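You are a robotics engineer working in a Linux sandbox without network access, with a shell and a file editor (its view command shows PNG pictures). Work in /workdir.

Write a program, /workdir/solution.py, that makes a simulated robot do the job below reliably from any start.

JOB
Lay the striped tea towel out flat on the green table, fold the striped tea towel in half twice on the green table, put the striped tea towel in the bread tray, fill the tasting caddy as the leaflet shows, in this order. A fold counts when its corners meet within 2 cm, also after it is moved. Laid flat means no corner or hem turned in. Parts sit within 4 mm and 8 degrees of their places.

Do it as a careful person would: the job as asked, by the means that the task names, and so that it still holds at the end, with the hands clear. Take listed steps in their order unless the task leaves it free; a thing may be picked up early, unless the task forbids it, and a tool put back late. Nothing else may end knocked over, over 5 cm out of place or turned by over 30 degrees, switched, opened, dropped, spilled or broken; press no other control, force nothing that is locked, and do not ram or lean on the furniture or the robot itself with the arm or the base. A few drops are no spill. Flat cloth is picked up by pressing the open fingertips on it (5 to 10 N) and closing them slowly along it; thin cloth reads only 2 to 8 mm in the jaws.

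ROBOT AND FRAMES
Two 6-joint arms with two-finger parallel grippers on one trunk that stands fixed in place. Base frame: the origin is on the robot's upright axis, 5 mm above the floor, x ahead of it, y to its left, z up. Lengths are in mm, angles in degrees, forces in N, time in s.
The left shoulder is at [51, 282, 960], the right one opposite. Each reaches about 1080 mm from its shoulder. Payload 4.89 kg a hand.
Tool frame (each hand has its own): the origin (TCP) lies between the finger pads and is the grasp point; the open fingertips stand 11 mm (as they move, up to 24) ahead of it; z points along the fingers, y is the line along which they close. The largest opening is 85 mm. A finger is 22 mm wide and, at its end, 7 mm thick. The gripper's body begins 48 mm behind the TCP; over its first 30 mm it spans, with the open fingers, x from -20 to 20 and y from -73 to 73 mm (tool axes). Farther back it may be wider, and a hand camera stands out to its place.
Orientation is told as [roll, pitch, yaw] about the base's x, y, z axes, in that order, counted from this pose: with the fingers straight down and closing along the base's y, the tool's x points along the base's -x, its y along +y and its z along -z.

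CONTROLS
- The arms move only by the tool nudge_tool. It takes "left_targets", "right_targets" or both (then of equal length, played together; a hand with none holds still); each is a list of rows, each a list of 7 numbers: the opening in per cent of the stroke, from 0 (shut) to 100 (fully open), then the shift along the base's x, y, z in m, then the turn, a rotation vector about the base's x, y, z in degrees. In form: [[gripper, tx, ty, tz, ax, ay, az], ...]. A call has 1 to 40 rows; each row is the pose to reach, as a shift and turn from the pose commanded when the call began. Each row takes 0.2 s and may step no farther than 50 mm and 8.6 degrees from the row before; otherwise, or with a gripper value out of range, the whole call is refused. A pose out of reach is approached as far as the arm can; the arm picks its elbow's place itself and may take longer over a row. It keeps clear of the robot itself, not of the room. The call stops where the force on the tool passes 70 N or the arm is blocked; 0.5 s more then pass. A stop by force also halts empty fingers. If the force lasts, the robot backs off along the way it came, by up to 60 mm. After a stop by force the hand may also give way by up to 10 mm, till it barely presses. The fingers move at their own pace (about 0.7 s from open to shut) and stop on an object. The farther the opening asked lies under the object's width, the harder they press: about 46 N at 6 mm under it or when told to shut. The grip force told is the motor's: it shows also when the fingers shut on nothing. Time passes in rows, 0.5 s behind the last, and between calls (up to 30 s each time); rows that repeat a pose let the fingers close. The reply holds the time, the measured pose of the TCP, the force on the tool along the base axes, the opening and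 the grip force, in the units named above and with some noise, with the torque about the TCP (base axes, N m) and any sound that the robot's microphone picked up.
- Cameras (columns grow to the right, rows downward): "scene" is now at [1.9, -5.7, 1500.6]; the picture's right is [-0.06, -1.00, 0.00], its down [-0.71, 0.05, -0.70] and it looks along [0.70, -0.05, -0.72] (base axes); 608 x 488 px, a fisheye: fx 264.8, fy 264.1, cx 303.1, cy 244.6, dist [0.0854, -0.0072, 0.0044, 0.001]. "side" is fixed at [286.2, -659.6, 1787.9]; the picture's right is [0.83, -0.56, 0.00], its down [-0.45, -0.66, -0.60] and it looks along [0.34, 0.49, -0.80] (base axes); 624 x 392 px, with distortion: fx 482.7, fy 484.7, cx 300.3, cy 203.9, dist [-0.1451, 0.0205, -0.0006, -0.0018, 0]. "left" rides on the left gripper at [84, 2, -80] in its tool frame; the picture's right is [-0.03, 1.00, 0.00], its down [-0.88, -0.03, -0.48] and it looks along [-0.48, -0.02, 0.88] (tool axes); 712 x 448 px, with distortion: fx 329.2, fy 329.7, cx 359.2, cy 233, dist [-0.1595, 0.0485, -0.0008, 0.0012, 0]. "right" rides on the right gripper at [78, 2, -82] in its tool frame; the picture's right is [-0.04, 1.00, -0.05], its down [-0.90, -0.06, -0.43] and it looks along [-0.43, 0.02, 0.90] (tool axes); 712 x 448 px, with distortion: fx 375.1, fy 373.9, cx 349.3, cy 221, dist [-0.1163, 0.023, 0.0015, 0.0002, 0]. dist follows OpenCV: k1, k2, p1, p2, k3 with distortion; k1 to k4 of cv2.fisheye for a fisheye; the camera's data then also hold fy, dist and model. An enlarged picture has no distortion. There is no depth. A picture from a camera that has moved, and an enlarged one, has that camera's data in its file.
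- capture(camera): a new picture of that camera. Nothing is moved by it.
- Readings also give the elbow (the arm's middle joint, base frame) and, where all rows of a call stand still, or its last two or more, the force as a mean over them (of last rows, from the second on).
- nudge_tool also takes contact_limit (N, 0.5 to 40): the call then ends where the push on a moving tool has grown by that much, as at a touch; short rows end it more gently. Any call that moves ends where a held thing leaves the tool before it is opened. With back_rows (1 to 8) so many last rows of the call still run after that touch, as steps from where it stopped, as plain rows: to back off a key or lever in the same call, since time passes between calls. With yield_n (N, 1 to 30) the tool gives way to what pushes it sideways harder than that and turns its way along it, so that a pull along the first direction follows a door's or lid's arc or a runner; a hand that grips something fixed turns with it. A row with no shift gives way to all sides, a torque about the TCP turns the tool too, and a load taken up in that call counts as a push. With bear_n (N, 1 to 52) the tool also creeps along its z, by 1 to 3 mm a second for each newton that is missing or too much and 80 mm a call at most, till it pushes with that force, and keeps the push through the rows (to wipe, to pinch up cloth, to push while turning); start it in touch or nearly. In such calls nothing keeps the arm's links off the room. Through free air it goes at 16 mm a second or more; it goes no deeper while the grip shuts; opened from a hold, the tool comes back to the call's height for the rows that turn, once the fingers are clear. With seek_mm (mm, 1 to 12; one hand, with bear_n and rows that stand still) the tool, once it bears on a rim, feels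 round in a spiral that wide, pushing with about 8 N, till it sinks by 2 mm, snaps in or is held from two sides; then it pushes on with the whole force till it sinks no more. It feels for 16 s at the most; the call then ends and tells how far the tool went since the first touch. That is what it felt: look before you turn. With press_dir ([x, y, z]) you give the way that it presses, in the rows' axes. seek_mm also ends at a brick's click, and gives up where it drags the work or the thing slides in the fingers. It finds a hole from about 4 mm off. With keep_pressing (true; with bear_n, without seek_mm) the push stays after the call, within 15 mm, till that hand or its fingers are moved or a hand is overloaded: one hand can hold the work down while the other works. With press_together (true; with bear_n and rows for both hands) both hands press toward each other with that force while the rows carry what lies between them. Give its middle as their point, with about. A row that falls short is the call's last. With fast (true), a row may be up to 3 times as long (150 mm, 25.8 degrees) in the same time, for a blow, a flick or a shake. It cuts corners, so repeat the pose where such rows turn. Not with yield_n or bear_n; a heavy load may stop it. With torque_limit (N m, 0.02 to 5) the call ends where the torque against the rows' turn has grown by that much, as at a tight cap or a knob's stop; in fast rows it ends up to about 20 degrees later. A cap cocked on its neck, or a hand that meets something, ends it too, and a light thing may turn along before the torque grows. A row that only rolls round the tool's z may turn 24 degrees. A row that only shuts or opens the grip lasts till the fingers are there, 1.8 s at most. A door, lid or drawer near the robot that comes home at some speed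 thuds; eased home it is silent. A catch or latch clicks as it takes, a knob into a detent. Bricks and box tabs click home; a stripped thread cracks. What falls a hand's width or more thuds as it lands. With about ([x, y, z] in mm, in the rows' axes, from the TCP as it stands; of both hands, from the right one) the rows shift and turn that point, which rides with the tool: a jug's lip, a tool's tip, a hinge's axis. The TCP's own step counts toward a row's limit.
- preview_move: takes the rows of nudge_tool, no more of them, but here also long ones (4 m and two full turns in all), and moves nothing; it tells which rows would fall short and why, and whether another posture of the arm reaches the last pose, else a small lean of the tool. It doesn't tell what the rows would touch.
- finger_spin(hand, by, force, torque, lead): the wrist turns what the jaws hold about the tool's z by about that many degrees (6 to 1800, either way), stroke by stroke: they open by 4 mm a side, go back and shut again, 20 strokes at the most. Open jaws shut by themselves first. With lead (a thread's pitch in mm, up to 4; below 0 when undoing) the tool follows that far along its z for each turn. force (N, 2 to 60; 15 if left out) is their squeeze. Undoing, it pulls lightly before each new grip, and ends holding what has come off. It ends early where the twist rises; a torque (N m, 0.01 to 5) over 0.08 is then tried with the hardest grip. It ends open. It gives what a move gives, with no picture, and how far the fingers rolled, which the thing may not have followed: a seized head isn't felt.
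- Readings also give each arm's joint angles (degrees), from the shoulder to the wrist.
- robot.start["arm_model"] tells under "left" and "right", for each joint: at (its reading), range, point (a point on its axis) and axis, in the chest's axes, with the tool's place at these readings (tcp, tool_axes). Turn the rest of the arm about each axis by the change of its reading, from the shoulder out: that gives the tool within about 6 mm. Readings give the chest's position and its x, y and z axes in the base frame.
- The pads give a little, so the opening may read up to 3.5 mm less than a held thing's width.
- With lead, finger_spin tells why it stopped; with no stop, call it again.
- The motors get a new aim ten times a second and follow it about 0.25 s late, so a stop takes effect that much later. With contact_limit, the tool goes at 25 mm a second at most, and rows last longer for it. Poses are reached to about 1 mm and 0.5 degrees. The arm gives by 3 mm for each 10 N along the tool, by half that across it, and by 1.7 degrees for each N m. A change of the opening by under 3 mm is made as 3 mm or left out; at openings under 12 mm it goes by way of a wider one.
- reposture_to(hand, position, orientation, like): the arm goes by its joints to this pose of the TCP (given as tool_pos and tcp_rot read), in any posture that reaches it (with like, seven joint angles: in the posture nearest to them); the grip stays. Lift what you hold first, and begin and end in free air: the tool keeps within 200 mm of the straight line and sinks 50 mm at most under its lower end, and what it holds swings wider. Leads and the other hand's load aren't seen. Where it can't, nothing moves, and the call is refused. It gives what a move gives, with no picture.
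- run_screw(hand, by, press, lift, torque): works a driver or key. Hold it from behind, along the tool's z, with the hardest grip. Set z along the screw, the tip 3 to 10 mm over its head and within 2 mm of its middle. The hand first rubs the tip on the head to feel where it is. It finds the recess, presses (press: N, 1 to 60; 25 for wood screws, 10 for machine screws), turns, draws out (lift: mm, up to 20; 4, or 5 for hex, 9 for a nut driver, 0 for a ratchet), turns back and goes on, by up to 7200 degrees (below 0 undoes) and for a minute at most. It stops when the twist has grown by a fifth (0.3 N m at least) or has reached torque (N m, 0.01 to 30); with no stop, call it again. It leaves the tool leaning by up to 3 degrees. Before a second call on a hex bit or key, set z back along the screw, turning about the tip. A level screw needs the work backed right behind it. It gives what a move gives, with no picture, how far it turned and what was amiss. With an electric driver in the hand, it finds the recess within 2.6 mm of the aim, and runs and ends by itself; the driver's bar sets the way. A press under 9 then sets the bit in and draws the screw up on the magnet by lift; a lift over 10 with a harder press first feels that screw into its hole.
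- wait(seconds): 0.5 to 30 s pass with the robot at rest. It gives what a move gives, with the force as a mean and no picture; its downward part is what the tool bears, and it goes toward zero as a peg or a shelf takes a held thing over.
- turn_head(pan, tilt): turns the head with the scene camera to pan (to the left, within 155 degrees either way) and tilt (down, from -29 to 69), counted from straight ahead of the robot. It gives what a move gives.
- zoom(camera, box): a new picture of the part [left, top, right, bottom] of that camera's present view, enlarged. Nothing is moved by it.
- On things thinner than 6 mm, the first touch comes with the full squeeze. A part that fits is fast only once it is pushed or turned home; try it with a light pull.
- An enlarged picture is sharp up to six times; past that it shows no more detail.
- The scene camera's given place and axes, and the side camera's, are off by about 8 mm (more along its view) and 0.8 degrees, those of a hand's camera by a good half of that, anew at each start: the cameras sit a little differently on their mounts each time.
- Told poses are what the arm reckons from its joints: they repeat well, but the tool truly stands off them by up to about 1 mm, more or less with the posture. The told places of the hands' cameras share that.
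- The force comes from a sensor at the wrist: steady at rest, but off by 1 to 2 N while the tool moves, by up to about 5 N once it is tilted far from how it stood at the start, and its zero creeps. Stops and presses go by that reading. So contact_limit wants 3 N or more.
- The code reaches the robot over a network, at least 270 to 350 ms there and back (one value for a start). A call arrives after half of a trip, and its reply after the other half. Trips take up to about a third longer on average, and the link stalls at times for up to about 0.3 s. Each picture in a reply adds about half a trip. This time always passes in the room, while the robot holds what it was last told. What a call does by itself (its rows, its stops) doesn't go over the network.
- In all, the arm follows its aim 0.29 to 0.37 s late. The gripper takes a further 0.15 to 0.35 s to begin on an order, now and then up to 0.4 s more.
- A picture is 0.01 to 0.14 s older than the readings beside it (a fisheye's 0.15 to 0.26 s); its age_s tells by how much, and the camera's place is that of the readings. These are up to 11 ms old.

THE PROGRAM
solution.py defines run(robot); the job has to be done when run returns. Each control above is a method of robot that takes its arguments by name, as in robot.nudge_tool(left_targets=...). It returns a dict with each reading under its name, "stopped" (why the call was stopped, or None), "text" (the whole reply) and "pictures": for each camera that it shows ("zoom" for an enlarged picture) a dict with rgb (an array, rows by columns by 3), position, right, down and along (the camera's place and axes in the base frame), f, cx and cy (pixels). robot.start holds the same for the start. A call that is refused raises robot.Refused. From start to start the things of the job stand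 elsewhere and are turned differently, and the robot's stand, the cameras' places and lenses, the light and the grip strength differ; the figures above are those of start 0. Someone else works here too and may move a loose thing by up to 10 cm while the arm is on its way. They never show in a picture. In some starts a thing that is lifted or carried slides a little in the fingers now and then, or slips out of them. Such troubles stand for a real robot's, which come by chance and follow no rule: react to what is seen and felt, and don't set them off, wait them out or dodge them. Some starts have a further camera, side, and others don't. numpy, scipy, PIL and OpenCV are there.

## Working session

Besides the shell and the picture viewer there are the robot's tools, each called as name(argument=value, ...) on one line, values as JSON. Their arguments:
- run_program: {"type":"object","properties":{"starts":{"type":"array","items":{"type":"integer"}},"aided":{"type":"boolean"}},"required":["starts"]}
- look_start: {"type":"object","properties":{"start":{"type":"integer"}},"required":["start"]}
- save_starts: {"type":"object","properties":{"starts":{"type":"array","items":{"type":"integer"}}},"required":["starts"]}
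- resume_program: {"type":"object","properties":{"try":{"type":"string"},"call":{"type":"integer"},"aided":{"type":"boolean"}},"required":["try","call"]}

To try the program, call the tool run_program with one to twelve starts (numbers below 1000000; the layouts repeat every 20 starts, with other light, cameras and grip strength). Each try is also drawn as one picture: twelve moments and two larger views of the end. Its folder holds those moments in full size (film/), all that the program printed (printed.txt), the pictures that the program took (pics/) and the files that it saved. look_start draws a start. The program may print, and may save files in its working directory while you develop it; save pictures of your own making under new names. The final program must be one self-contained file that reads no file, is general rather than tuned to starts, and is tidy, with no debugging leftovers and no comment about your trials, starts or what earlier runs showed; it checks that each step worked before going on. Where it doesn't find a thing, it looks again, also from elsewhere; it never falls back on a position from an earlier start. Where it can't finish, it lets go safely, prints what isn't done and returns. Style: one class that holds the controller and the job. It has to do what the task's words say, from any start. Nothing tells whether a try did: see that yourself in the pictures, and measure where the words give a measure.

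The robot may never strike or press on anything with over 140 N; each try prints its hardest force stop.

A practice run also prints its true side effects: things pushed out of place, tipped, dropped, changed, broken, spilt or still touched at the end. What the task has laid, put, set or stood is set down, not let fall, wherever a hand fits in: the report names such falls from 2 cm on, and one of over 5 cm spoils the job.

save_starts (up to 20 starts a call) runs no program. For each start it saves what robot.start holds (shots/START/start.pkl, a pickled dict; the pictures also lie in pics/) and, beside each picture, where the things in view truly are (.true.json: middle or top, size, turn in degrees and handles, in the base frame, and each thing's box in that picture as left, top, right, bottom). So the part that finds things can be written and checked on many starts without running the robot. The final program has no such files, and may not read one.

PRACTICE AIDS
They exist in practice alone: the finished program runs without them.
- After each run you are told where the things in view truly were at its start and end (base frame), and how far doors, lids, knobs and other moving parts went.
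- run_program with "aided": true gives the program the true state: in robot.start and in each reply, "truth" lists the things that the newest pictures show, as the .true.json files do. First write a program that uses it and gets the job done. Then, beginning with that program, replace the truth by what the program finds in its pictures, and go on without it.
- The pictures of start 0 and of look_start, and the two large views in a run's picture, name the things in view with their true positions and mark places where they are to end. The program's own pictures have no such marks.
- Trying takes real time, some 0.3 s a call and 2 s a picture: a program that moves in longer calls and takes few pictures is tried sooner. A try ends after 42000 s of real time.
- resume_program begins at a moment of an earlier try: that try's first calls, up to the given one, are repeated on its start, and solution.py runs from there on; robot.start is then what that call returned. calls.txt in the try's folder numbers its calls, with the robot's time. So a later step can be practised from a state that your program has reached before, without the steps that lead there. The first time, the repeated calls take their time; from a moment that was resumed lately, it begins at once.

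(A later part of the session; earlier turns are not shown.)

```bash
cd /workdir && cat src/s_fold.py src/z_run.py
```

```text
    # ------------------------------------------------------------ folding

    def halve(self, towel):
        """Lift the towel by its middle line, so that the halves hang together, and draw them onto the table."""
        corners = self.spread_corners(towel)
        crease = unit(corners[0] + corners[3] - corners[1] - corners[2])
        holds = self.plan_pinch([(hem_point(towel, corners.mean(axis=0), way) - 22 * way, bearing(-way))
                                 for way in (crease, -crease)], strict=3)
        if not holds:
            return
        self.hover(holds)
        if self.bare_cells([self.look("left")], cloth_points(towel, 8)[None, ::20], NAP)[0].mean() > 0.05:
            return
        lacking = holds
        for attempt in range(3):
            self.pinch(lacking, PINCH + 5 * attempt)
            self.debug("pinched", [self.gap(hand) for hand in HANDS])
            lacking = {hand: holds[hand] for hand in holds if not self.has_cloth(hand) or self.gap(hand) < 0.9}
            if not lacking:
                break
        left, right = holds["left"][:2], holds["right"][:2]
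        middle, spin = (left + right) / 2, wrap(self.ahead + 90 - bearing(left - right))
        hang, before, back = dist(corners[0], corners[3]) / 2, self.spot(-45, self.bed), -heading(self.ahead)
        up = [(middle + share * (before - middle), hang + 50, share * spin, 0 * back) for share in np.linspace(0, 1, 5)]
        down = [(self.spot(depth, self.bed), height, spin, lean * back)
                for depth, height, lean in ((40, 45, 16), (hang, 22, 40), (hang + 30, 4, 40))]
        if (len(self.holders()) == 2 and self.carry_line(holds, up[0], speed=80, settle=1) and self.debug("up") is None
                and self.carry_line(holds, *up[1:], (before, 70, spin, 0 * back), speed=110, settle=2)
                and self.carry_line(holds, *down, speed=90, settle=1)):
            self.let_go(HANDS, 22.0)
        self.put_down()

    def quarter_turn(self, towel, spin):
        """Turn the folded towel, which lies crossways, where it has the most room; tell how it lies then."""
        room = self.room_map(self.relief(self.parts))[0]
        goal = max((self.spot(160, self.bed + aside) for aside in sorted(range(-40, 41, 5), key=abs)),
                   key=lambda place: min(room[self.cell_of(place)], 200))
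        for _ in range(3):
            corners = self.corners_of(towel)
            depth, width = side_lengths(corners).mean(axis=1)
            if depth > width:
                break
            angle = bearing(corners[0] + corners[3] - corners[1] - corners[2]) - 90
            spots = np.outer([1, -1], [np.copysign(depth / 2 - 28, spin), 76])
            strokes = [placed(spots, corners.mean(axis=0), angle),
                       *(placed(spots, goal, turned) for turned in np.linspace(angle, self.ahead + spin, 6))]
            self.rub(dict(zip(HANDS, np.swapaxes(strokes, 0, 1))), self.ahead + spin - angle)
            towel = self.see_towel(130.0)
        return towel

    def take_end(self, towel, grips, overhang):
        """Slide the near end of the folded towel over the table's edge and grip all its layers.

        Each hand grips at a share of that end, counted from the left. Tell where the near and the far
        corners then lie on the table, the left ones first.
        """
        lengths = side_lengths(self.corners_of(towel))[0]
        for attempt in range(7):
            corners = self.on_table(self.corners_of(towel))
            fars = corners[[3, 2]]
            nears = np.array([far + length * unit(near - far) for near, far, length in zip(corners, fars, lengths)])
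            near, far = nears.mean(axis=0), fars.mean(axis=0)
            self.debug("ends", nears.ravel(), fars.ravel())
            if max(abs(near[0] + overhang), abs(bearing(far - near))) > 3 + attempt:
                self.slide_towel(self.spot(*(near + far) / 2), self.ahead + bearing(far - near),
                                 self.spot(lengths.mean() / 2 - overhang, self.bed), -bearing(far - near))
            elif self.take_overhang({hand: np.interp(share, [0, 1], nears[:, 1]) for hand, share in grips.items()}):
                self.debug("pinched", [self.gap(hand) for hand in grips])
                return nears, fars
            else:
                self.let_go(grips)
            towel = self.see_towel(130.0)
        raise Trouble("the folded towel could not be gripped")

    def turn_over(self, towel):
        """Take the near end of the once folded towel and lay it, in a slack arc, on the far end."""
        tracks, ahead = {}, heading(self.ahead)
        nears, fars = self.take_end(towel, {"left": 0.12, "right": 0.88}, OVERHANG)
        aside = (fars - nears)[:, 1].mean() + 3
        for hand, near, far in zip(HANDS, nears[:, 0], fars[:, 0]):
            start = self.hold(hand)
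            depth, left = self.on_table(start)
            end = np.r_[self.spot(far - (depth - near) - FALL_ON, left + aside), 9, start[3], -EDGE_LEAN * ahead]
            tracks[hand] = [raised(start + share * (end - start), rise * (far - near))
                            for share, rise in ((0.15, 0.17), (0.5, 0.35), (0.85, 0.17), (1, 0))]
        self.lead(tracks, speed=70, settle=1)
        self.debug("down", [self.gap(hand) for hand in HANDS])
        self.let_go(HANDS, 22.0)

    def misfit(self, towel, depth, width):
        """By how much the folded towel's outline is off the size that it has where its edges meet."""
        excess = np.sort(cv2.minAreaRect(outline(towel["mask"]))[1]) - [depth, width]
        self.debug("folded", excess, depth, width)
        return abs(excess).max()

    def fold_twice(self, towel, tolerance):
        """Halve the towel's length, then its width; tell how it lies then, or None if its edges do not meet."""
        length, width = side_lengths(self.spread_corners(towel)).mean(axis=1)
        for _ in range(3):
            self.halve(towel)
            towel = self.draw_clear(self.see_towel(130.0))
            if not self.is_spread(towel, 1.2):
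                break
        if self.misfit(towel, length / 2, width) > tolerance:
            return None
        self.turn_over(self.quarter_turn(towel, -90))
        towel = self.see_towel(130.0)
        return None if self.misfit(towel, width / 2, length / 2) > tolerance else towel

    # ------------------------------------------------------------ into the tray

    def follow_tray(self, view):
        """Find the tray again by its rim, whatever lies in it; tell whether it has moved."""
        signs = np.ones(self.top.shape, np.float32)
        for height in (TRAY_FLOOR, TRAY_HEIGHT):
            image, seen = sample(view, at(self.cells, self.floor + height))
            tint = shades(image) - view["table"]
            signs = np.minimum(signs, seen * (is_wood(tint).astype(np.float32) - is_table(tint)))
        middle, angle, *sides = self.tray
        near, fits = np.linalg.norm(self.cells - middle, axis=-1) < 120, []
        for spin in range(-30, 31, 2):
            shape = np.all(2 * abs(placed(grid((-200, -200), (201, 201), CELL), 0.0, -angle - spin)) < sides, axis=-1)
            match = near * cv2.filter2D(signs, -1, 2.0 * shape - grow(shape, 5) - shrink(shape, 5))
            fits.append((match.max(), spin, self.cells[np.unravel_index(match.argmax(), match.shape)]))
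        clarity, spin, place = max(fits)
        self.debug("rim", clarity, spin, place - middle)
        moved = clarity > 1200 and max(dist(place, middle), 2 * abs(spin)) > 10
        if moved:
            self.tray = (place, angle + spin, *sides)
        return moved

    def put_in_tray(self, towel):
        """Let the folded towel hang beyond the tray and draw it in over the far rim; tell whether it lies inside."""
        nears, fars = self.take_end(self.quarter_turn(towel, 90), {"left": PACKET_GRIP}, OVERHANG + 4)
        self.debug("taken")
        holds, length, way = {"left": self.hold("left")}, (fars - nears)[:, 0].mean(), heading(self.ahead)
        hang, aside, spin = length - OVERHANG, (0.5 - PACKET_GRIP) * dist(*nears), 0.0
        for _ in range(3):
            start = self.hold("left")[:2]
            self.carry_line(holds, (start + 60 * way, 100, spin, EDGE_LEAN * way),
                            (start + 100 * way, hang + 60, spin, 25 * way), speed=80, settle=1)
            for _ in range(3):
                middle, angle, room, _ = self.tray
                spin = wrap(angle - self.ahead, 180)
                way = heading(self.ahead + spin)
                rim = middle + (room / 2 - 5) * way + aside * across(way)
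                end = min(room - 50, (room + length) / 2 - 19)
                self.carry_line(holds, (rim + 45 * way, hang + 60, spin, 25 * way), speed=100, settle=2)
                self.travel({"right": self.vantage("right", middle, self.ahead + 90, 400, -15, 46)}, settle=1)
                if not self.follow_tray(self.look("right")):
                    break
            inward = [(rim - inside * way, height, spin, EDGE_LEAN * way)
                      for inside, height in ((0.25 * hang, 0.8 * hang), (0.7 * hang, 85), (end - 15, 55), (end, 22))]
            kept = (self.has_cloth("left")
                    and self.carry_line(holds, (rim + 45 * way, hang + 4, spin, 25 * way), speed=100, settle=1)
                    and self.carry_line(holds, *inward, speed=70, settle=1))
            if not kept or not self.follow_tray(self.look("right")):
                break
        self.let_go(["left"], 18.0)
        return self.lies_in_tray(length)

    def cloth_by_tray(self):
        """Look down on the tray; tell the map's cells under the largest piece of cloth in or around it."""
        middle = self.tray[0]
        self.swing("left", self.vantage("left", middle, self.outward("left", middle), 400, 12, 12), settle=1)
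        view = self.look("left")
        self.follow_tray(view)
        image, seen = sample(view, at(self.cells, self.floor + TRAY_FLOOR + NAP))
        tint = shades(image) - view["table"]
        near = self.top & ~grow(self.leaflet > 0, 8) & (np.linalg.norm(self.cells - middle, axis=-1) < 330)
        white = seen & near & ~is_wood(tint) & ~is_table(tint)
        return next(iter(blobs(shrink(grow(shrink(white, 2), 7), 5), 300)), np.zeros_like(white))

    def lies_in_tray(self, length):
        """Whether an oblong of cloth of this length shows inside the tray's rim."""
        cloth = self.cloth_by_tray()
        if not cloth.any():
            return False
        width, seen = CELL * np.sort(cv2.minAreaRect(outline(cloth))[1])
        inside = shrink(self.covers(*self.tray), 2)[cloth].mean()
        self.debug("tray", seen - length, width / length, CELL ** 2 * cloth.sum() / (width * seen), inside)
        return abs(seen - length) < 30 and CELL ** 2 * cloth.sum() > 0.5 * length ** 2 and inside > 0.97

    def fetch_back(self):
        """Pinch up the towel if it lies in or around the tray, and lay it on the bed."""
        for attempt in range(3):
            depth = ndimage.distance_transform_edt(self.cloth_by_tray())
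            places = self.cells[depth > 3][np.argsort(-depth[depth > 3])]
            plans = (self.plan_pinch([(place, self.ahead + 60 * attempt)], ["left"]) for place in places[::40][:15])
            holds = next(filter(None, plans), None)
            if not holds:
                return
            self.hover(holds)
            if self.pinch(holds, PINCH + 10):
                self.facing["left"] = holds["left"][3] - self.ahead
                self.lead({"left": [raised(holds["left"], 350)]}, speed=120)
                self.put_down()
                return
            self.let_go(holds)

    # ------------------------------------------------------------ the caddy

    def see_caddy(self):
        """Look down on the caddy, note where it and the parts stand, and tell the view."""
        for yaw, height in ((0, 310), (40, 340), (-40, 360), (70, 380)):
            middle = self.caddy[:2]
            self.swing("right", self.vantage("right", middle, self.outward("right", middle) + yaw, height, 10), settle=2)
            view = self.look("right")
            fit, clarity = fit_caddy(view, self.floor, self.caddy)
            self.debug("caddy", fit - self.caddy, clarity)
            if clarity < CADDY_CLARITY or dist(fit[:2], middle) > 3:
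                fit = next(iter(self.caddies([view], middle - 230, middle + 230)), None)
            if fit is not None:
                self.caddy = fit
                self.note_parts([view], middle - 260, middle + 260)
                for part in self.parts:
                    if part["foot"]:
                        self.centre(part, view)
                return view
        raise Trouble("the caddy was not found")

    def fill_caddy(self):
        """Stand the pots in the row away from the labels, then each jar by the label of its colour."""
        view = self.see_caddy()
        (*_, facing, _), kinds = read_labels(view, self.floor, self.caddy)
        for _ in range(18):
            sockets = placed(SOCKETS * self.caddy[3], self.caddy[:2], facing + wrap(self.caddy[2] - facing, 180))
            loose, empty = self.parts, []
            for kind, socket in zip(kinds, sockets):
                others = [part for part in loose if part["kind"] != kind or dist(part["place"], socket) > 3.5]
                if len(others) == len(loose):
                    empty.append((kind, socket))
                loose = others
            self.debug("fill", kinds, [min(dist(p["place"], s) for s in sockets) for p in self.parts])
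            if not empty:
                return
            kind, socket = empty[0]
            part = min((p for p in loose if p["kind"] == kind), key=lambda p: dist(p["place"], socket), default=None)
            if part is None or not self.carry_part(part, socket, SOCKET_FLOOR * self.scale):
                self.see_things()
            self.see_caddy()
        raise Trouble("not all the parts sit in the caddy")

    # ------------------------------------------------------------ the job

    def stow_towel(self):
        """Lay the towel flat, fold it twice and put it in the tray, beginning again where a step fails."""
        for attempt, tolerance in enumerate((12, 13, 16, 30)):
            if self.done == 2:
                self.fetch_back()
            self.done = 0
            towel = self.lay_flat(folded=attempt > 0)
            self.done = 1
            towel = self.fold_twice(towel, tolerance)
            if towel:
                self.done = 2
                if self.put_in_tray(towel):
                    self.done = 3
                    return
        raise Trouble("the towel does not come to lie as it should")

    def withdraw(self):
        """Set down what is held and take both hands clear."""
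        self.put_down()
        for hand in HANDS:
            if self.holds_part(hand):
                self.move({hand: [(self.aim[hand][0] - 150 * UP, None, None)]}, speed=25, contact_limit=5)
                self.release_part(hand)
        self.travel({hand: self.rest(hand) for hand in HANDS})

    def work(self):
        """Do the whole job, or say what is left of it."""
        try:
            self.survey()
            self.make_room()
            self.stow_towel()
            self.fill_caddy()
        except (Trouble, self.robot.Refused) as trouble:
            print(f"Stopped, since {trouble}. Not done: {'; '.join(STEPS[self.done:])}.")
        finally:
            self.withdraw()


def run(robot):
    TeaTable(robot).work()
```

```bash
cd /workdir && cat src/q_cloth.py src/m_motion.py
```

```text
    # ------------------------------------------------------------ handling cloth
    # A "hold" is the fingertips' x, y and height over the table, the yaw, and the lean as a plane vector.

    def waypoint(self, hold, opening):
        return self.fingertips(hold[:2], hold[2], attitude(hold[3], np.hypot(*hold[4:]), bearing(hold[4:])), opening)

    def hold(self, hand):
        """The hold that a hand has now."""
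        position, axes = self.aim[hand]
        tip = position + tip_reach(self.opening[hand]) * axes[:, 2]
        height = position[2] - self.fingertips(tip, 0.0, axes, self.opening[hand])[0][2]
        lean = np.degrees(np.arccos(min(-axes[2, 2], 1.0))) * unit(axes[:2, 2])
        return np.array([*tip[:2], height, self.wrist_yaw(hand, position, axes), *lean])

    def ease(self, holds, before, ground):
        """Lean the hands, near to what the holds wish, so that they reach and keep off each other and the things."""
        def leant(leans):
            return {hand: np.r_[holds[hand][:4], lean] for hand, lean in zip(holds, leans.reshape(-1, 2))}

        def faults(leans):
            poses = {hand: (*self.aim[hand], self.opening[hand]) for hand in HANDS}
            poses.update({hand: self.waypoint(hold, self.opening[hand]) for hand, hold in leant(leans).items()})
            balls = {hand: self.balls(hand, *poses[hand]) for hand in HANDS}
            short = [22 - ball_gap(*balls.values())]
            for hand in holds:
                bulk = balls[hand][balls[hand][:, 3] > 20]
                short += [2 * (14 - self.slack(hand, *poses[hand][:2])),
                          10 - (bulk[:, 2] - bulk[:, 3] - self.floor - ground[self.cell_of(bulk)]).min()]
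            return np.r_[np.maximum(short, 0), 0.15 * (leans - wish), 0.15 * (leans - start)]

        wish, start = (np.concatenate([source[hand][4:] for hand in holds]) for source in (holds, before))
        return leant(optimize.least_squares(faults, start + 0.1, xtol=1e-3, ftol=1e-3, max_nfev=25).x)

    def lead(self, tracks, **options):
        """Lead the fingertips through equally many holds, over what is in their way; tell whether they got there."""
        ground = cv2.dilate(self.relief(self.parts), disc(30 / CELL))
        ground[self.on_table(self.cells)[..., 0] < -45] = -500
        lowest = 1.25 * cv2.dilate(self.relief(self.parts), disc(18 / CELL))
        last = eased = {hand: self.hold(hand) for hand in tracks}
        paths = {hand: [] for hand in tracks}
        for holds in zip(*tracks.values()):
            change = {hand: np.asarray(hold) - last[hand] for hand, hold in zip(tracks, holds)}
            count = 1 + int(max(max(np.linalg.norm(c[:3]) / 80, abs(c[3]) / 15) for c in change.values()))
            for left in range(count, 0, -1):
                clear = {}
                for hand in tracks:
                    step = change[hand] / count
                    last = {**last, hand: last[hand] + step}
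                    near = last[hand][:2] + np.linspace(-1, left > 1, 17)[:, None] * step[:2]
                    clear[hand] = np.r_[last[hand][:2], max(last[hand][2], *lowest[self.cell_of(near)]), last[hand][3:]]
                eased = self.ease(clear, eased, ground)
                for hand in tracks:
                    paths[hand].append(self.waypoint(eased[hand], self.opening[hand]))
        return self.move(paths, **options) and self.arrived({hand: path[-1] for hand, path in paths.items()})

    def pinch_choices(self, hand, place, yaw, strict, room):
        """The holds in which a hand can pinch at a place, as (cost, hold, balls), the best first."""
        choices = []
        for spin, lean in itertools.product(range(-180, 180, 15), (0, 12, -12, 22, -22, 30, -30, -38)):
            pose = self.fingertips(place, 2.0, attitude(yaw + spin, lean, yaw + spin), PINCH)
            turned = self.wrist_yaw(hand, *pose[:2])
            if self.slack(hand, pose[0] + 50 * UP, pose[1]) > 8 and abs(turned - self.straight(hand, *pose[:2])) < 155:
                balls = self.balls(hand, *pose)
                free = self.clearance(room, balls)
                if free > 2:
                    cost = strict * abs(wrap(spin, 180)) + 0.05 * abs(spin) + 0.7 * abs(lean) + 3 * max(12 - free, 0)
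                    choices.append((cost, np.array([*place, 0.0, turned, *lean * heading(turned)]), balls))
        return sorted(choices, key=lambda choice: choice[0])

    def plan_pinch(self, spots, hands=HANDS, strict=0.3):
        """Hands and holds, in the order of one or two (place, yaw) spots, for pinching there; or None."""
        room, plans = self.room_map(self.relief(self.parts)), []
        for order in itertools.permutations(hands, len(spots)):
            crossed = -sum(SIDE[hand] * self.on_table(place)[1] for hand, (place, _) in zip(order, spots))
            if crossed > 60 and len(spots) > 1:
                continue
            choices = [self.pinch_choices(hand, *spot, strict, room) for hand, spot in zip(order, spots)]
            if len(spots) == 1:
                other = OTHER[order[0]]
                pose = (*self.aim[other], 0.0) if self.has_cloth(other) else self.rest(other)
                choices.append([(0.0, None, self.balls(other, *pose))])
            for pick in sorted(itertools.product(*choices), key=lambda p: p[0][0] + p[1][0]):
                if ball_gap(pick[0][2], pick[1][2]) > 16:
                    plans.append((pick[0][0] + pick[1][0] + 0.2 * crossed,
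                                  {hand: choice[1] for hand, choice in zip(order, pick)}))
                    break
        return min(plans, key=lambda plan: plan[0], default=(0, None))[1]

    def has_cloth(self, hand):
        return self.opening[hand] == 0 and self.gap(hand) > 0.45

    def pinch(self, holds, opening):
        """From above, press the open fingertips on the cloth and close them slowly; tell whether all have hold of it."""
        paths = {hand: [self.waypoint(raised(hold, height), opening) for height in (50, 13)]
                 for hand, hold in holds.items()}
        self.move(paths, speed=120)
        if not self.arrived({hand: path[-1] for hand, path in paths.items()}):
            return False
        openings = [opening] * 7 + [*np.arange(opening, 14, -7.5), 0.0, 0.0]
        self.play({hand: [(*self.aim[hand], width) for width in openings] for hand in holds}, **PRESS)
        return all(self.has_cloth(hand) for hand in holds)

    def let_go(self, hands, opening=PINCH):
        """Open the fingers and draw them out of the cloth."""
        holds = {hand: self.hold(hand) for hand in hands}
        self.move({hand: [self.waypoint(hold, opening)] for hand, hold in holds.items()}, settle=2)
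        self.lead({hand: [hold + [*-share * hold[4:], height, 0, 0, 0] for share, height in ((0.8, 14), (1, 90))]
                   for hand, hold in holds.items()}, speed=80)

    def hover(self, holds):
        """Bring open hands over their holds; a hand with nothing to do rests."""
        goals = {hand: self.rest(hand) for hand in HANDS if not self.has_cloth(hand)}
        for hand, hold in holds.items():
            goals[hand] = self.waypoint(hold + [-10, 35 * SIDE[hand], 125, 0, 0, 0], PINCH)
        self.travel(goals, settle=1)

    def holders(self):
        return [hand for hand in HANDS if self.has_cloth(hand)]

    def take_overhang(self, lefts, facing=None):
        """Grip cloth that stands over the table's near edge by its faces, which leaves no crease."""
        def lower_tip(hand, depth, height, opening):
            axes = attitude(self.ahead + self.facing[hand], EDGE_LEAN, self.ahead)
            upward = axes[:, 1] * np.sign(axes[2, 1])
            tip = at(self.spot(depth, lefts[hand]), self.floor + height)
            return tip + opening / 2 * upward - tip_reach(opening) * axes[:, 2], axes, opening

        def through(*stages, **options):
            return self.move({hand: [lower_tip(hand, *stage) for stage in stages] for hand in lefts}, **options)

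        self.facing.update({hand: facing or -SIDE[hand] * 90 for hand in lefts})
        if not self.travel({hand: lower_tip(hand, -45, 40, 76.0) for hand in lefts}):
            return False
        through((-45, -36, 76.0), (-16, -36, 76.0), speed=120)
        through((-4, -36, 76.0), speed=25, contact_limit=4)
        through((-4, 4, 76.0), speed=60)
        through(*[(-3, 9, opening) for opening in (66.0, 56.0, 46.0, 36.0, 26.0, 16.0, 0.0)], settle=2)
        return all(self.has_cloth(hand) for hand in lefts)

    def carry_line(self, holds, *stages, **options):
        """Lead hands as one through stages of (middle, height, turn from the holds, lean); tell whether all hold on."""
        middle = np.mean([hold[:2] for hold in holds.values()], axis=0)
        self.lead({hand: [np.array([*placed(hold[:2] - middle, place, spin), height, hold[3] + spin, *lean])
                          for place, height, spin, lean in stages] for hand, hold in holds.items()}, **options)
        return len(self.holders()) == len(holds)

    def poise(self, strokes, openings, spin=0.0):
        """Bring the fingertips just over the starts of strokes, leant to reach their ends; tell if they got there."""
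        starts, ends = ({hand: np.array([*strokes[hand][k], height, self.hold(hand)[3] + turned, 0, 0]) for hand in HANDS}
                        for k, height, turned in ((0, 13, -spin / 2), (-1, 50, spin / 2)))
        self.move({hand: [(None, None, openings.get(hand, 0.0))] for hand in HANDS})
        for hand, end in self.ease(ends, ends, np.zeros(self.top.shape)).items():
            starts[hand][4:] = 1.15 * end[4:]
        return self.lead({hand: [raised(hold, 50), hold] for hand, hold in starts.items()}, speed=180)

    def lift_off(self):
        self.move({hand: [(self.aim[hand][0] + 40 * UP, None, None), (self.aim[hand][0] + 60 * UP, None, 14.0)]
                   for hand in HANDS}, speed=120)

    def rub(self, strokes, spin=0.0):
        """Press both hands' shut fingers on the cloth and draw it along strokes of equally many points.

        From the strokes' second point on, the hands turn by spin.
        """
        if self.poise(strokes, {}, spin):
            legs = np.linalg.norm(np.diff(list(strokes.values()), axis=1), axis=-1).max(axis=0)
            rows = {}
            for hand, stroke in strokes.items():
                steps = np.zeros((len(stroke), 6))
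                steps[:, :2], steps[1:, 3] = stroke - stroke[0], np.linspace(0, spin, len(legs))
                parts = [np.linspace(*steps[k:k + 2], 3 + int(leg / max(6, legs.sum() / (35 - 3 * len(legs)))))
                         for k, leg in enumerate(legs)]
                rows[hand] = [self.waypoint(self.hold(hand) + step, 0.0) for step in np.vstack([steps[[0] * 5], *parts])]
            self.play(rows, **PRESS)
        self.lift_off()

    def sweep(self, corner, hem, side):
        """Hold the towel down with one hand, and with the other stroke open a corner that is turned up."""
        hand, holder = HANDS if hem @ heading(self.ahead + 90) < 0 else HANDS[::-1]
        inward = unit(hem + side)
        if self.poise({hand: [corner + 75 * inward], holder: [corner + 190 * hem + 70 * side]}, {holder: 24.0}):
            self.move({holder: [(None, None, None)]}, settle=7, keep_pressing=True, **PRESS)
            self.lead({hand: [np.r_[corner + way * inward, 5, self.hold(hand)[3:]] for way in (75, -10)]}, speed=40)
        self.lift_off()

    def slide(self, hand, middle, yaw, goal, spin, opening=85.0):
        """Press a hand's open fingertips on the towel, and slide and turn it; a hand that holds it goes along."""
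        if not self.travel({hand: self.fingertips(middle, 16, attitude(yaw), opening)}):
            return False
        for _ in range(3):
            self.move({hand: [(None, None, None)]}, settle=6, **PRESS)
            if self.force(hand)[2] > 6.5:
                break
        shift = at(goal - middle, 0.0)
        paths = {other: [(self.aim[other][0] + shift, None, None)] for other in self.holders()}
        position, axes = self.aim[hand]
        self.move({**paths, hand: [(position + shift - len(paths) * UP, turn(spin * UP) @ axes, None)]},
                  speed=50, **({} if paths else PRESS))
        self.move({hand: [(self.aim[hand][0] + 60 * UP, None, None)]}, speed=120)
        return True

    def slide_towel(self, middle, direction, goal, spin):
        """Slide and turn the towel with the left hand's fingertips, set in a line along a direction."""
        outward = self.outward("left", middle)
        self.retire("right")
        self.slide("left", middle, wrap(direction + 90 + spin / 2 - outward, 180) + outward - spin / 2, goal, spin)


class TeaTable:
    """The controller of both arms and the job."""

    def __init__(self, robot):
        self.robot = robot
        self.state = dict(robot.start)
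        self.aim = {hand: self.pose(hand) for hand in HANDS}
        self.opening = {hand: min(self.gap(hand), 85.0) for hand in HANDS}
        self.arm = {hand: self.measure_arm(hand) for hand in HANDS}
        self.mount = {camera: np.zeros(6) for camera in (*HANDS, "scene")}
        self.cells = grid((400, -800), (1350, 850), CELL)
        self.top = np.ones(self.cells.shape[:2], bool)
        self.floor = 750.0
        self.scale = 1.0
        self.parts = []
        self.edge = self.ahead = self.breadth = self.leaflet = None
        self.tray = self.caddy = self.bed = self.bed_depth = None
        self.tray_leeway = 38.0
        self.done = self.misses = 0
        self.facing = dict.fromkeys(HANDS, 0.0)

    # ------------------------------------------------------------ arms

    def pose(self, hand):
        axes = Rotation.from_euler("xyz", self.state[hand + "_tcp_rot"], degrees=True).as_matrix()
        return np.array(self.state[hand + "_tool_pos"], float), axes @ FINGERS_DOWN

    def gap(self, hand):
        return float(self.state[hand + "_finger_gap"])

    def force(self, hand):
        return np.array(self.state[hand + "_wrist_force"], float)

    def measure_arm(self, hand):
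        """The arm's link lengths and the place of its camera."""
        model = self.robot.start["arm_model"][hand]
        point, axis = np.array(model["point"]), np.array(model["axis"])
        upper, lower = (np.linalg.norm(np.cross(point[a] - point[b], axis[1])) for a, b in ((1, 3), (3, 4)))
        position, axes = self.pose(hand)
        camera = self.robot.start["pictures"][hand]
        return {"base": point[0] + self.state["chest position"], "upper": upper, "lower": lower,
                "offset": (point[5] - point[0]) @ axis[1],
                "wrist": abs((point[6] - point[5]) @ axis[5]),
                "tool": abs((point[5] - model["tcp"]) @ axis[6]),
                "camera": (np.array(camera["position"]) - 14 * np.array(camera["along"]) - position) @ axes}

    def play(self, rows, **options):
        """Send rows of (position, axes, opening) for one or both hands; tell whether they ran to the end."""
        count = len(next(iter(rows.values())))
        for first in range(0, max(count - 1, 1), 39):
            batch = {hand: rows[hand][first:first + 40] for hand in rows}
            targets = {hand + "_targets": [[float(np.clip(opening / 0.85, 0, 100)),
                                            *((position - self.aim[hand][0]) / 1000).tolist(),
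                                            *turn_between(self.aim[hand][1], axes).tolist()]
                                           for position, axes, opening in batch[hand]] for hand in batch}
            self.state.update(self.robot.nudge_tool(**targets, **options))
            short = False
            for hand in batch:
                position, axes, self.opening[hand] = batch[hand][-1]
                reached, reached_axes = self.pose(hand)
                off = max(dist(position, reached) / 2.5, np.linalg.norm(turn_between(axes, reached_axes)) / 1.5)
                short |= off > 2 and "bear_n" not in options
                share = 1.0 if off > 1 or self.state["stopped"] else 0.3
                self.aim[hand] = (position + share * (reached - position),
                                  turn(share * turn_between(axes, reached_axes)) @ axes)
            if short or self.state["stopped"]:
                return False
        return True

    def move(self, paths, speed=220.0, settle=0, **options):
        """Lead hands together through equally many (position, axes, opening) waypoints; None keeps a value."""
        rows = {hand: [] for hand in paths}
        last = {hand: (*self.aim[hand], self.opening[hand]) for hand in paths}
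        for waypoints in zip(*paths.values()):
            goal = {hand: tuple(old if new is None else new for old, new in zip(last[hand], waypoint))
                    for hand, waypoint in zip(paths, waypoints)}
            spin = {hand: turn_between(last[hand][1], goal[hand][1]) for hand in paths}
            count = int(max(max(dist(goal[hand][0], last[hand][0]) / (0.2 * speed),
                                np.linalg.norm(spin[hand]) / 7.5) for hand in paths)) + 1
            for hand in paths:
                shift = goal[hand][0] - last[hand][0]
                rows[hand] += [(last[hand][0] + shift * k / count, turn(spin[hand] * k / count) @ last[hand][1],
                                goal[hand][2]) for k in range(1, count + 1)]
            last = goal
        return self.play({hand: rows[hand] + rows[hand][-1:] * settle for hand in rows}, **options)

    def wrist_joints(self, hand, position, axes):
        """The three wrist joints' places at a tool pose, from the tool inward."""
        arm = self.arm[hand]
        last = position - arm["tool"] * axes[:, 2]
        out = (last - arm["base"])[:2]
        swing = np.degrees(np.arcsin(np.clip(arm["offset"] / np.linalg.norm(out), -1, 1)))
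        normal = at(across(heading(bearing(out) - swing)), 0.0)
        middle = last - arm["wrist"] * unit(np.cross(axes[:, 2], normal))
        return last, middle, middle - arm["offset"] * normal

    def slack(self, hand, position, axes):
        """How much farther the arm could stretch at a tool pose."""
        arm = self.arm[hand]
        return arm["upper"] + arm["lower"] - dist(self.wrist_joints(hand, position, axes)[2], arm["base"])

    def outward(self, hand, place):
        """The bearing of a place from the arm's base."""
        return bearing(place[:2] - self.arm[hand]["base"][:2])

    def balls(self, hand, position, axes, opening):
        """Hand, wrist and the end of the forearm at a tool pose, as balls (x, y, z, radius)."""
        arm = self.arm[hand]
        tool = np.vstack([finger_balls(opening), [*arm["camera"], 27],
                          [(0, 0, -z, r) for z, r in ((75, 36), (115, 55), (160, 42), (200, 42), (248, 48))]])
        last, middle, first = self.wrist_joints(hand, position, axes)
        span = min(dist(first, arm["base"]), arm["upper"] + arm["lower"])
        inward = unit(arm["base"] - first)
        cosine = (span ** 2 + arm["lower"] ** 2 - arm["upper"] ** 2) / (2 * span * arm["lower"])
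        forearm = cosine * inward + np.sqrt(max(1 - cosine ** 2, 0)) * unit(UP - inward[2] * inward)
        wrist = [(last + middle) / 2, middle, (middle + first) / 2, *(first + k * forearm for k in (0, 70, 140, 210))]
        return np.vstack([np.c_[position + tool[:, :3] @ axes.T, tool[:, 3]], np.c_[wrist, np.full(len(wrist), 50.0)]])

    def fingertips(self, place, height, axes, opening):
        """The waypoint that has the fingertips' lowest edge at this height over a place on the table."""
        overhang = 11 * abs(axes[2, 0]) + (opening / 2 + 7) * abs(axes[2, 1])
        return at(place, self.floor + height + overhang) - tip_reach(opening) * axes[:, 2], axes, opening

    def travel(self, goals, height=130.0, **options):
        """Bring hands to waypoints by way of a height over the table, turning each wrist within its range."""
        paths = {}
        spins = {hand: self.wrist_yaw(hand, *goal[:2]) - self.wrist_yaw(hand, *self.aim[hand])
                 for hand, goal in goals.items()}
        shares = np.linspace(0, 1, 3 + int(max(map(abs, spins.values())) / 23))
        for hand, (position, axes, opening) in goals.items():
            start, start_axes = self.aim[hand]
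            lifted, over = (at(p, max(p[2], self.floor + height)) for p in (start, position))
            tilt = turn_between(start_axes, turn(-spins[hand] * UP) @ axes)
            paths[hand] = []
            for share in shares:
                between = turn(share * spins[hand] * UP) @ turn(share * tilt) @ start_axes
                point = lifted + share * (over - lifted)
                while self.slack(hand, point, between) < 6:
                    point = point + 4 * unit(self.arm[hand]["base"] - point) * [1, 1, 0.2]
                paths[hand].append((point, between, opening if share else None))
            paths[hand].append((position, None, None))
        return self.move(paths, **options) and self.arrived(goals)

    def arrived(self, goals):
        return all(dist(self.pose(hand)[0], goal[0]) < 4 for hand, goal in goals.items())

    def rest(self, hand):
        """A waypoint out of the way of the other arm and of the head's view."""
        return self.arm[hand]["base"] + [420, SIDE[hand] * 110, 110], attitude(), 85.0

    def retire(self, hand):
        if dist(self.aim[hand][0], self.rest(hand)[0]) > 20:
            self.travel({hand: self.rest(hand)})

    def look(self, camera, around=None):
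        """A new view with the table's shade; with base-frame points given, one that is enlarged on them."""
        view = self.tinted(self.unmasked(camera, self.robot.capture(camera=camera)["pictures"][camera]))
        if around is None:
            return view
        pixels = np.clip(project(view, around), 0, view["rgb"].shape[1::-1])
        box = np.r_[np.floor(pixels.min(axis=0)), np.ceil(pixels.max(axis=0))].astype(int)
        if min(box[2:] - box[:2]) < 20:
            return view
        return self.tinted(self.unmasked(camera, self.robot.zoom(camera=camera, box=box.tolist())["pictures"]["zoom"]))

    def unmasked(self, camera, picture, stance=None):
        """The view of a picture, without the parts that the camera's own fingers and the other arm hide."""
        view = make_view(picture, self.mount[camera])
        if camera in HANDS:
            stance = stance or self.stance()
            position, axes, opening = stance[camera]
            view["hidden"] = np.zeros(view["rgb"].shape[:2], np.uint8)
            half, tip = opening / 2, tip_reach(opening)
            finger = [(14, half - 3, tip + 3), (14, half + 12, tip + 3), (15, half - 3, tip - 40), (16, half + 24, tip - 40)]
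            links = finger[2:] + [(22, 5, -50), (22, 76, -50), (20, half + 35, tip - 48)]
            bodies = [np.array([(a * x, side * y, z) for x, y, z in shape for a in (1, -1)]) @ axes.T + position
                      for shape, side in itertools.product((finger, links), (1, -1))]
            sphere = np.vstack([np.roll(at(ring(16), 0.0), k, axis=1) for k in range(3)])
            bodies += [ball[:3] + 1.15 * ball[3] * sphere for ball in self.balls(OTHER[camera], *stance[OTHER[camera]])]
            for pixels in (project(view, body) for body in bodies):
                if (pixels[:, 0] > -1e3).sum() > 2:
                    cv2.fillConvexPoly(view["hidden"], cv2.convexHull(pixels[pixels[:, 0] > -1e3].astype(np.int32)), 1)
        return view

    def wrist_yaw(self, hand, position, axes):
        """The tool's yaw, counted without a jump over the range of the arm's last joint."""
        straight = self.straight(hand, position, axes)
        return straight + wrap(bearing([axes[1, 1] - axes[0, 0], -axes[1, 0] - axes[0, 1]]) - straight)

    def straight(self, hand, position, axes):
        """The yaw at which the arm's last joint is in the middle of its range."""
        return self.outward(hand, self.wrist_joints(hand, position, axes)[2])

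    def stance(self):
        """Both hands' poses and openings."""
        return {hand: (*self.pose(hand), self.gap(hand)) for hand in HANDS}
```

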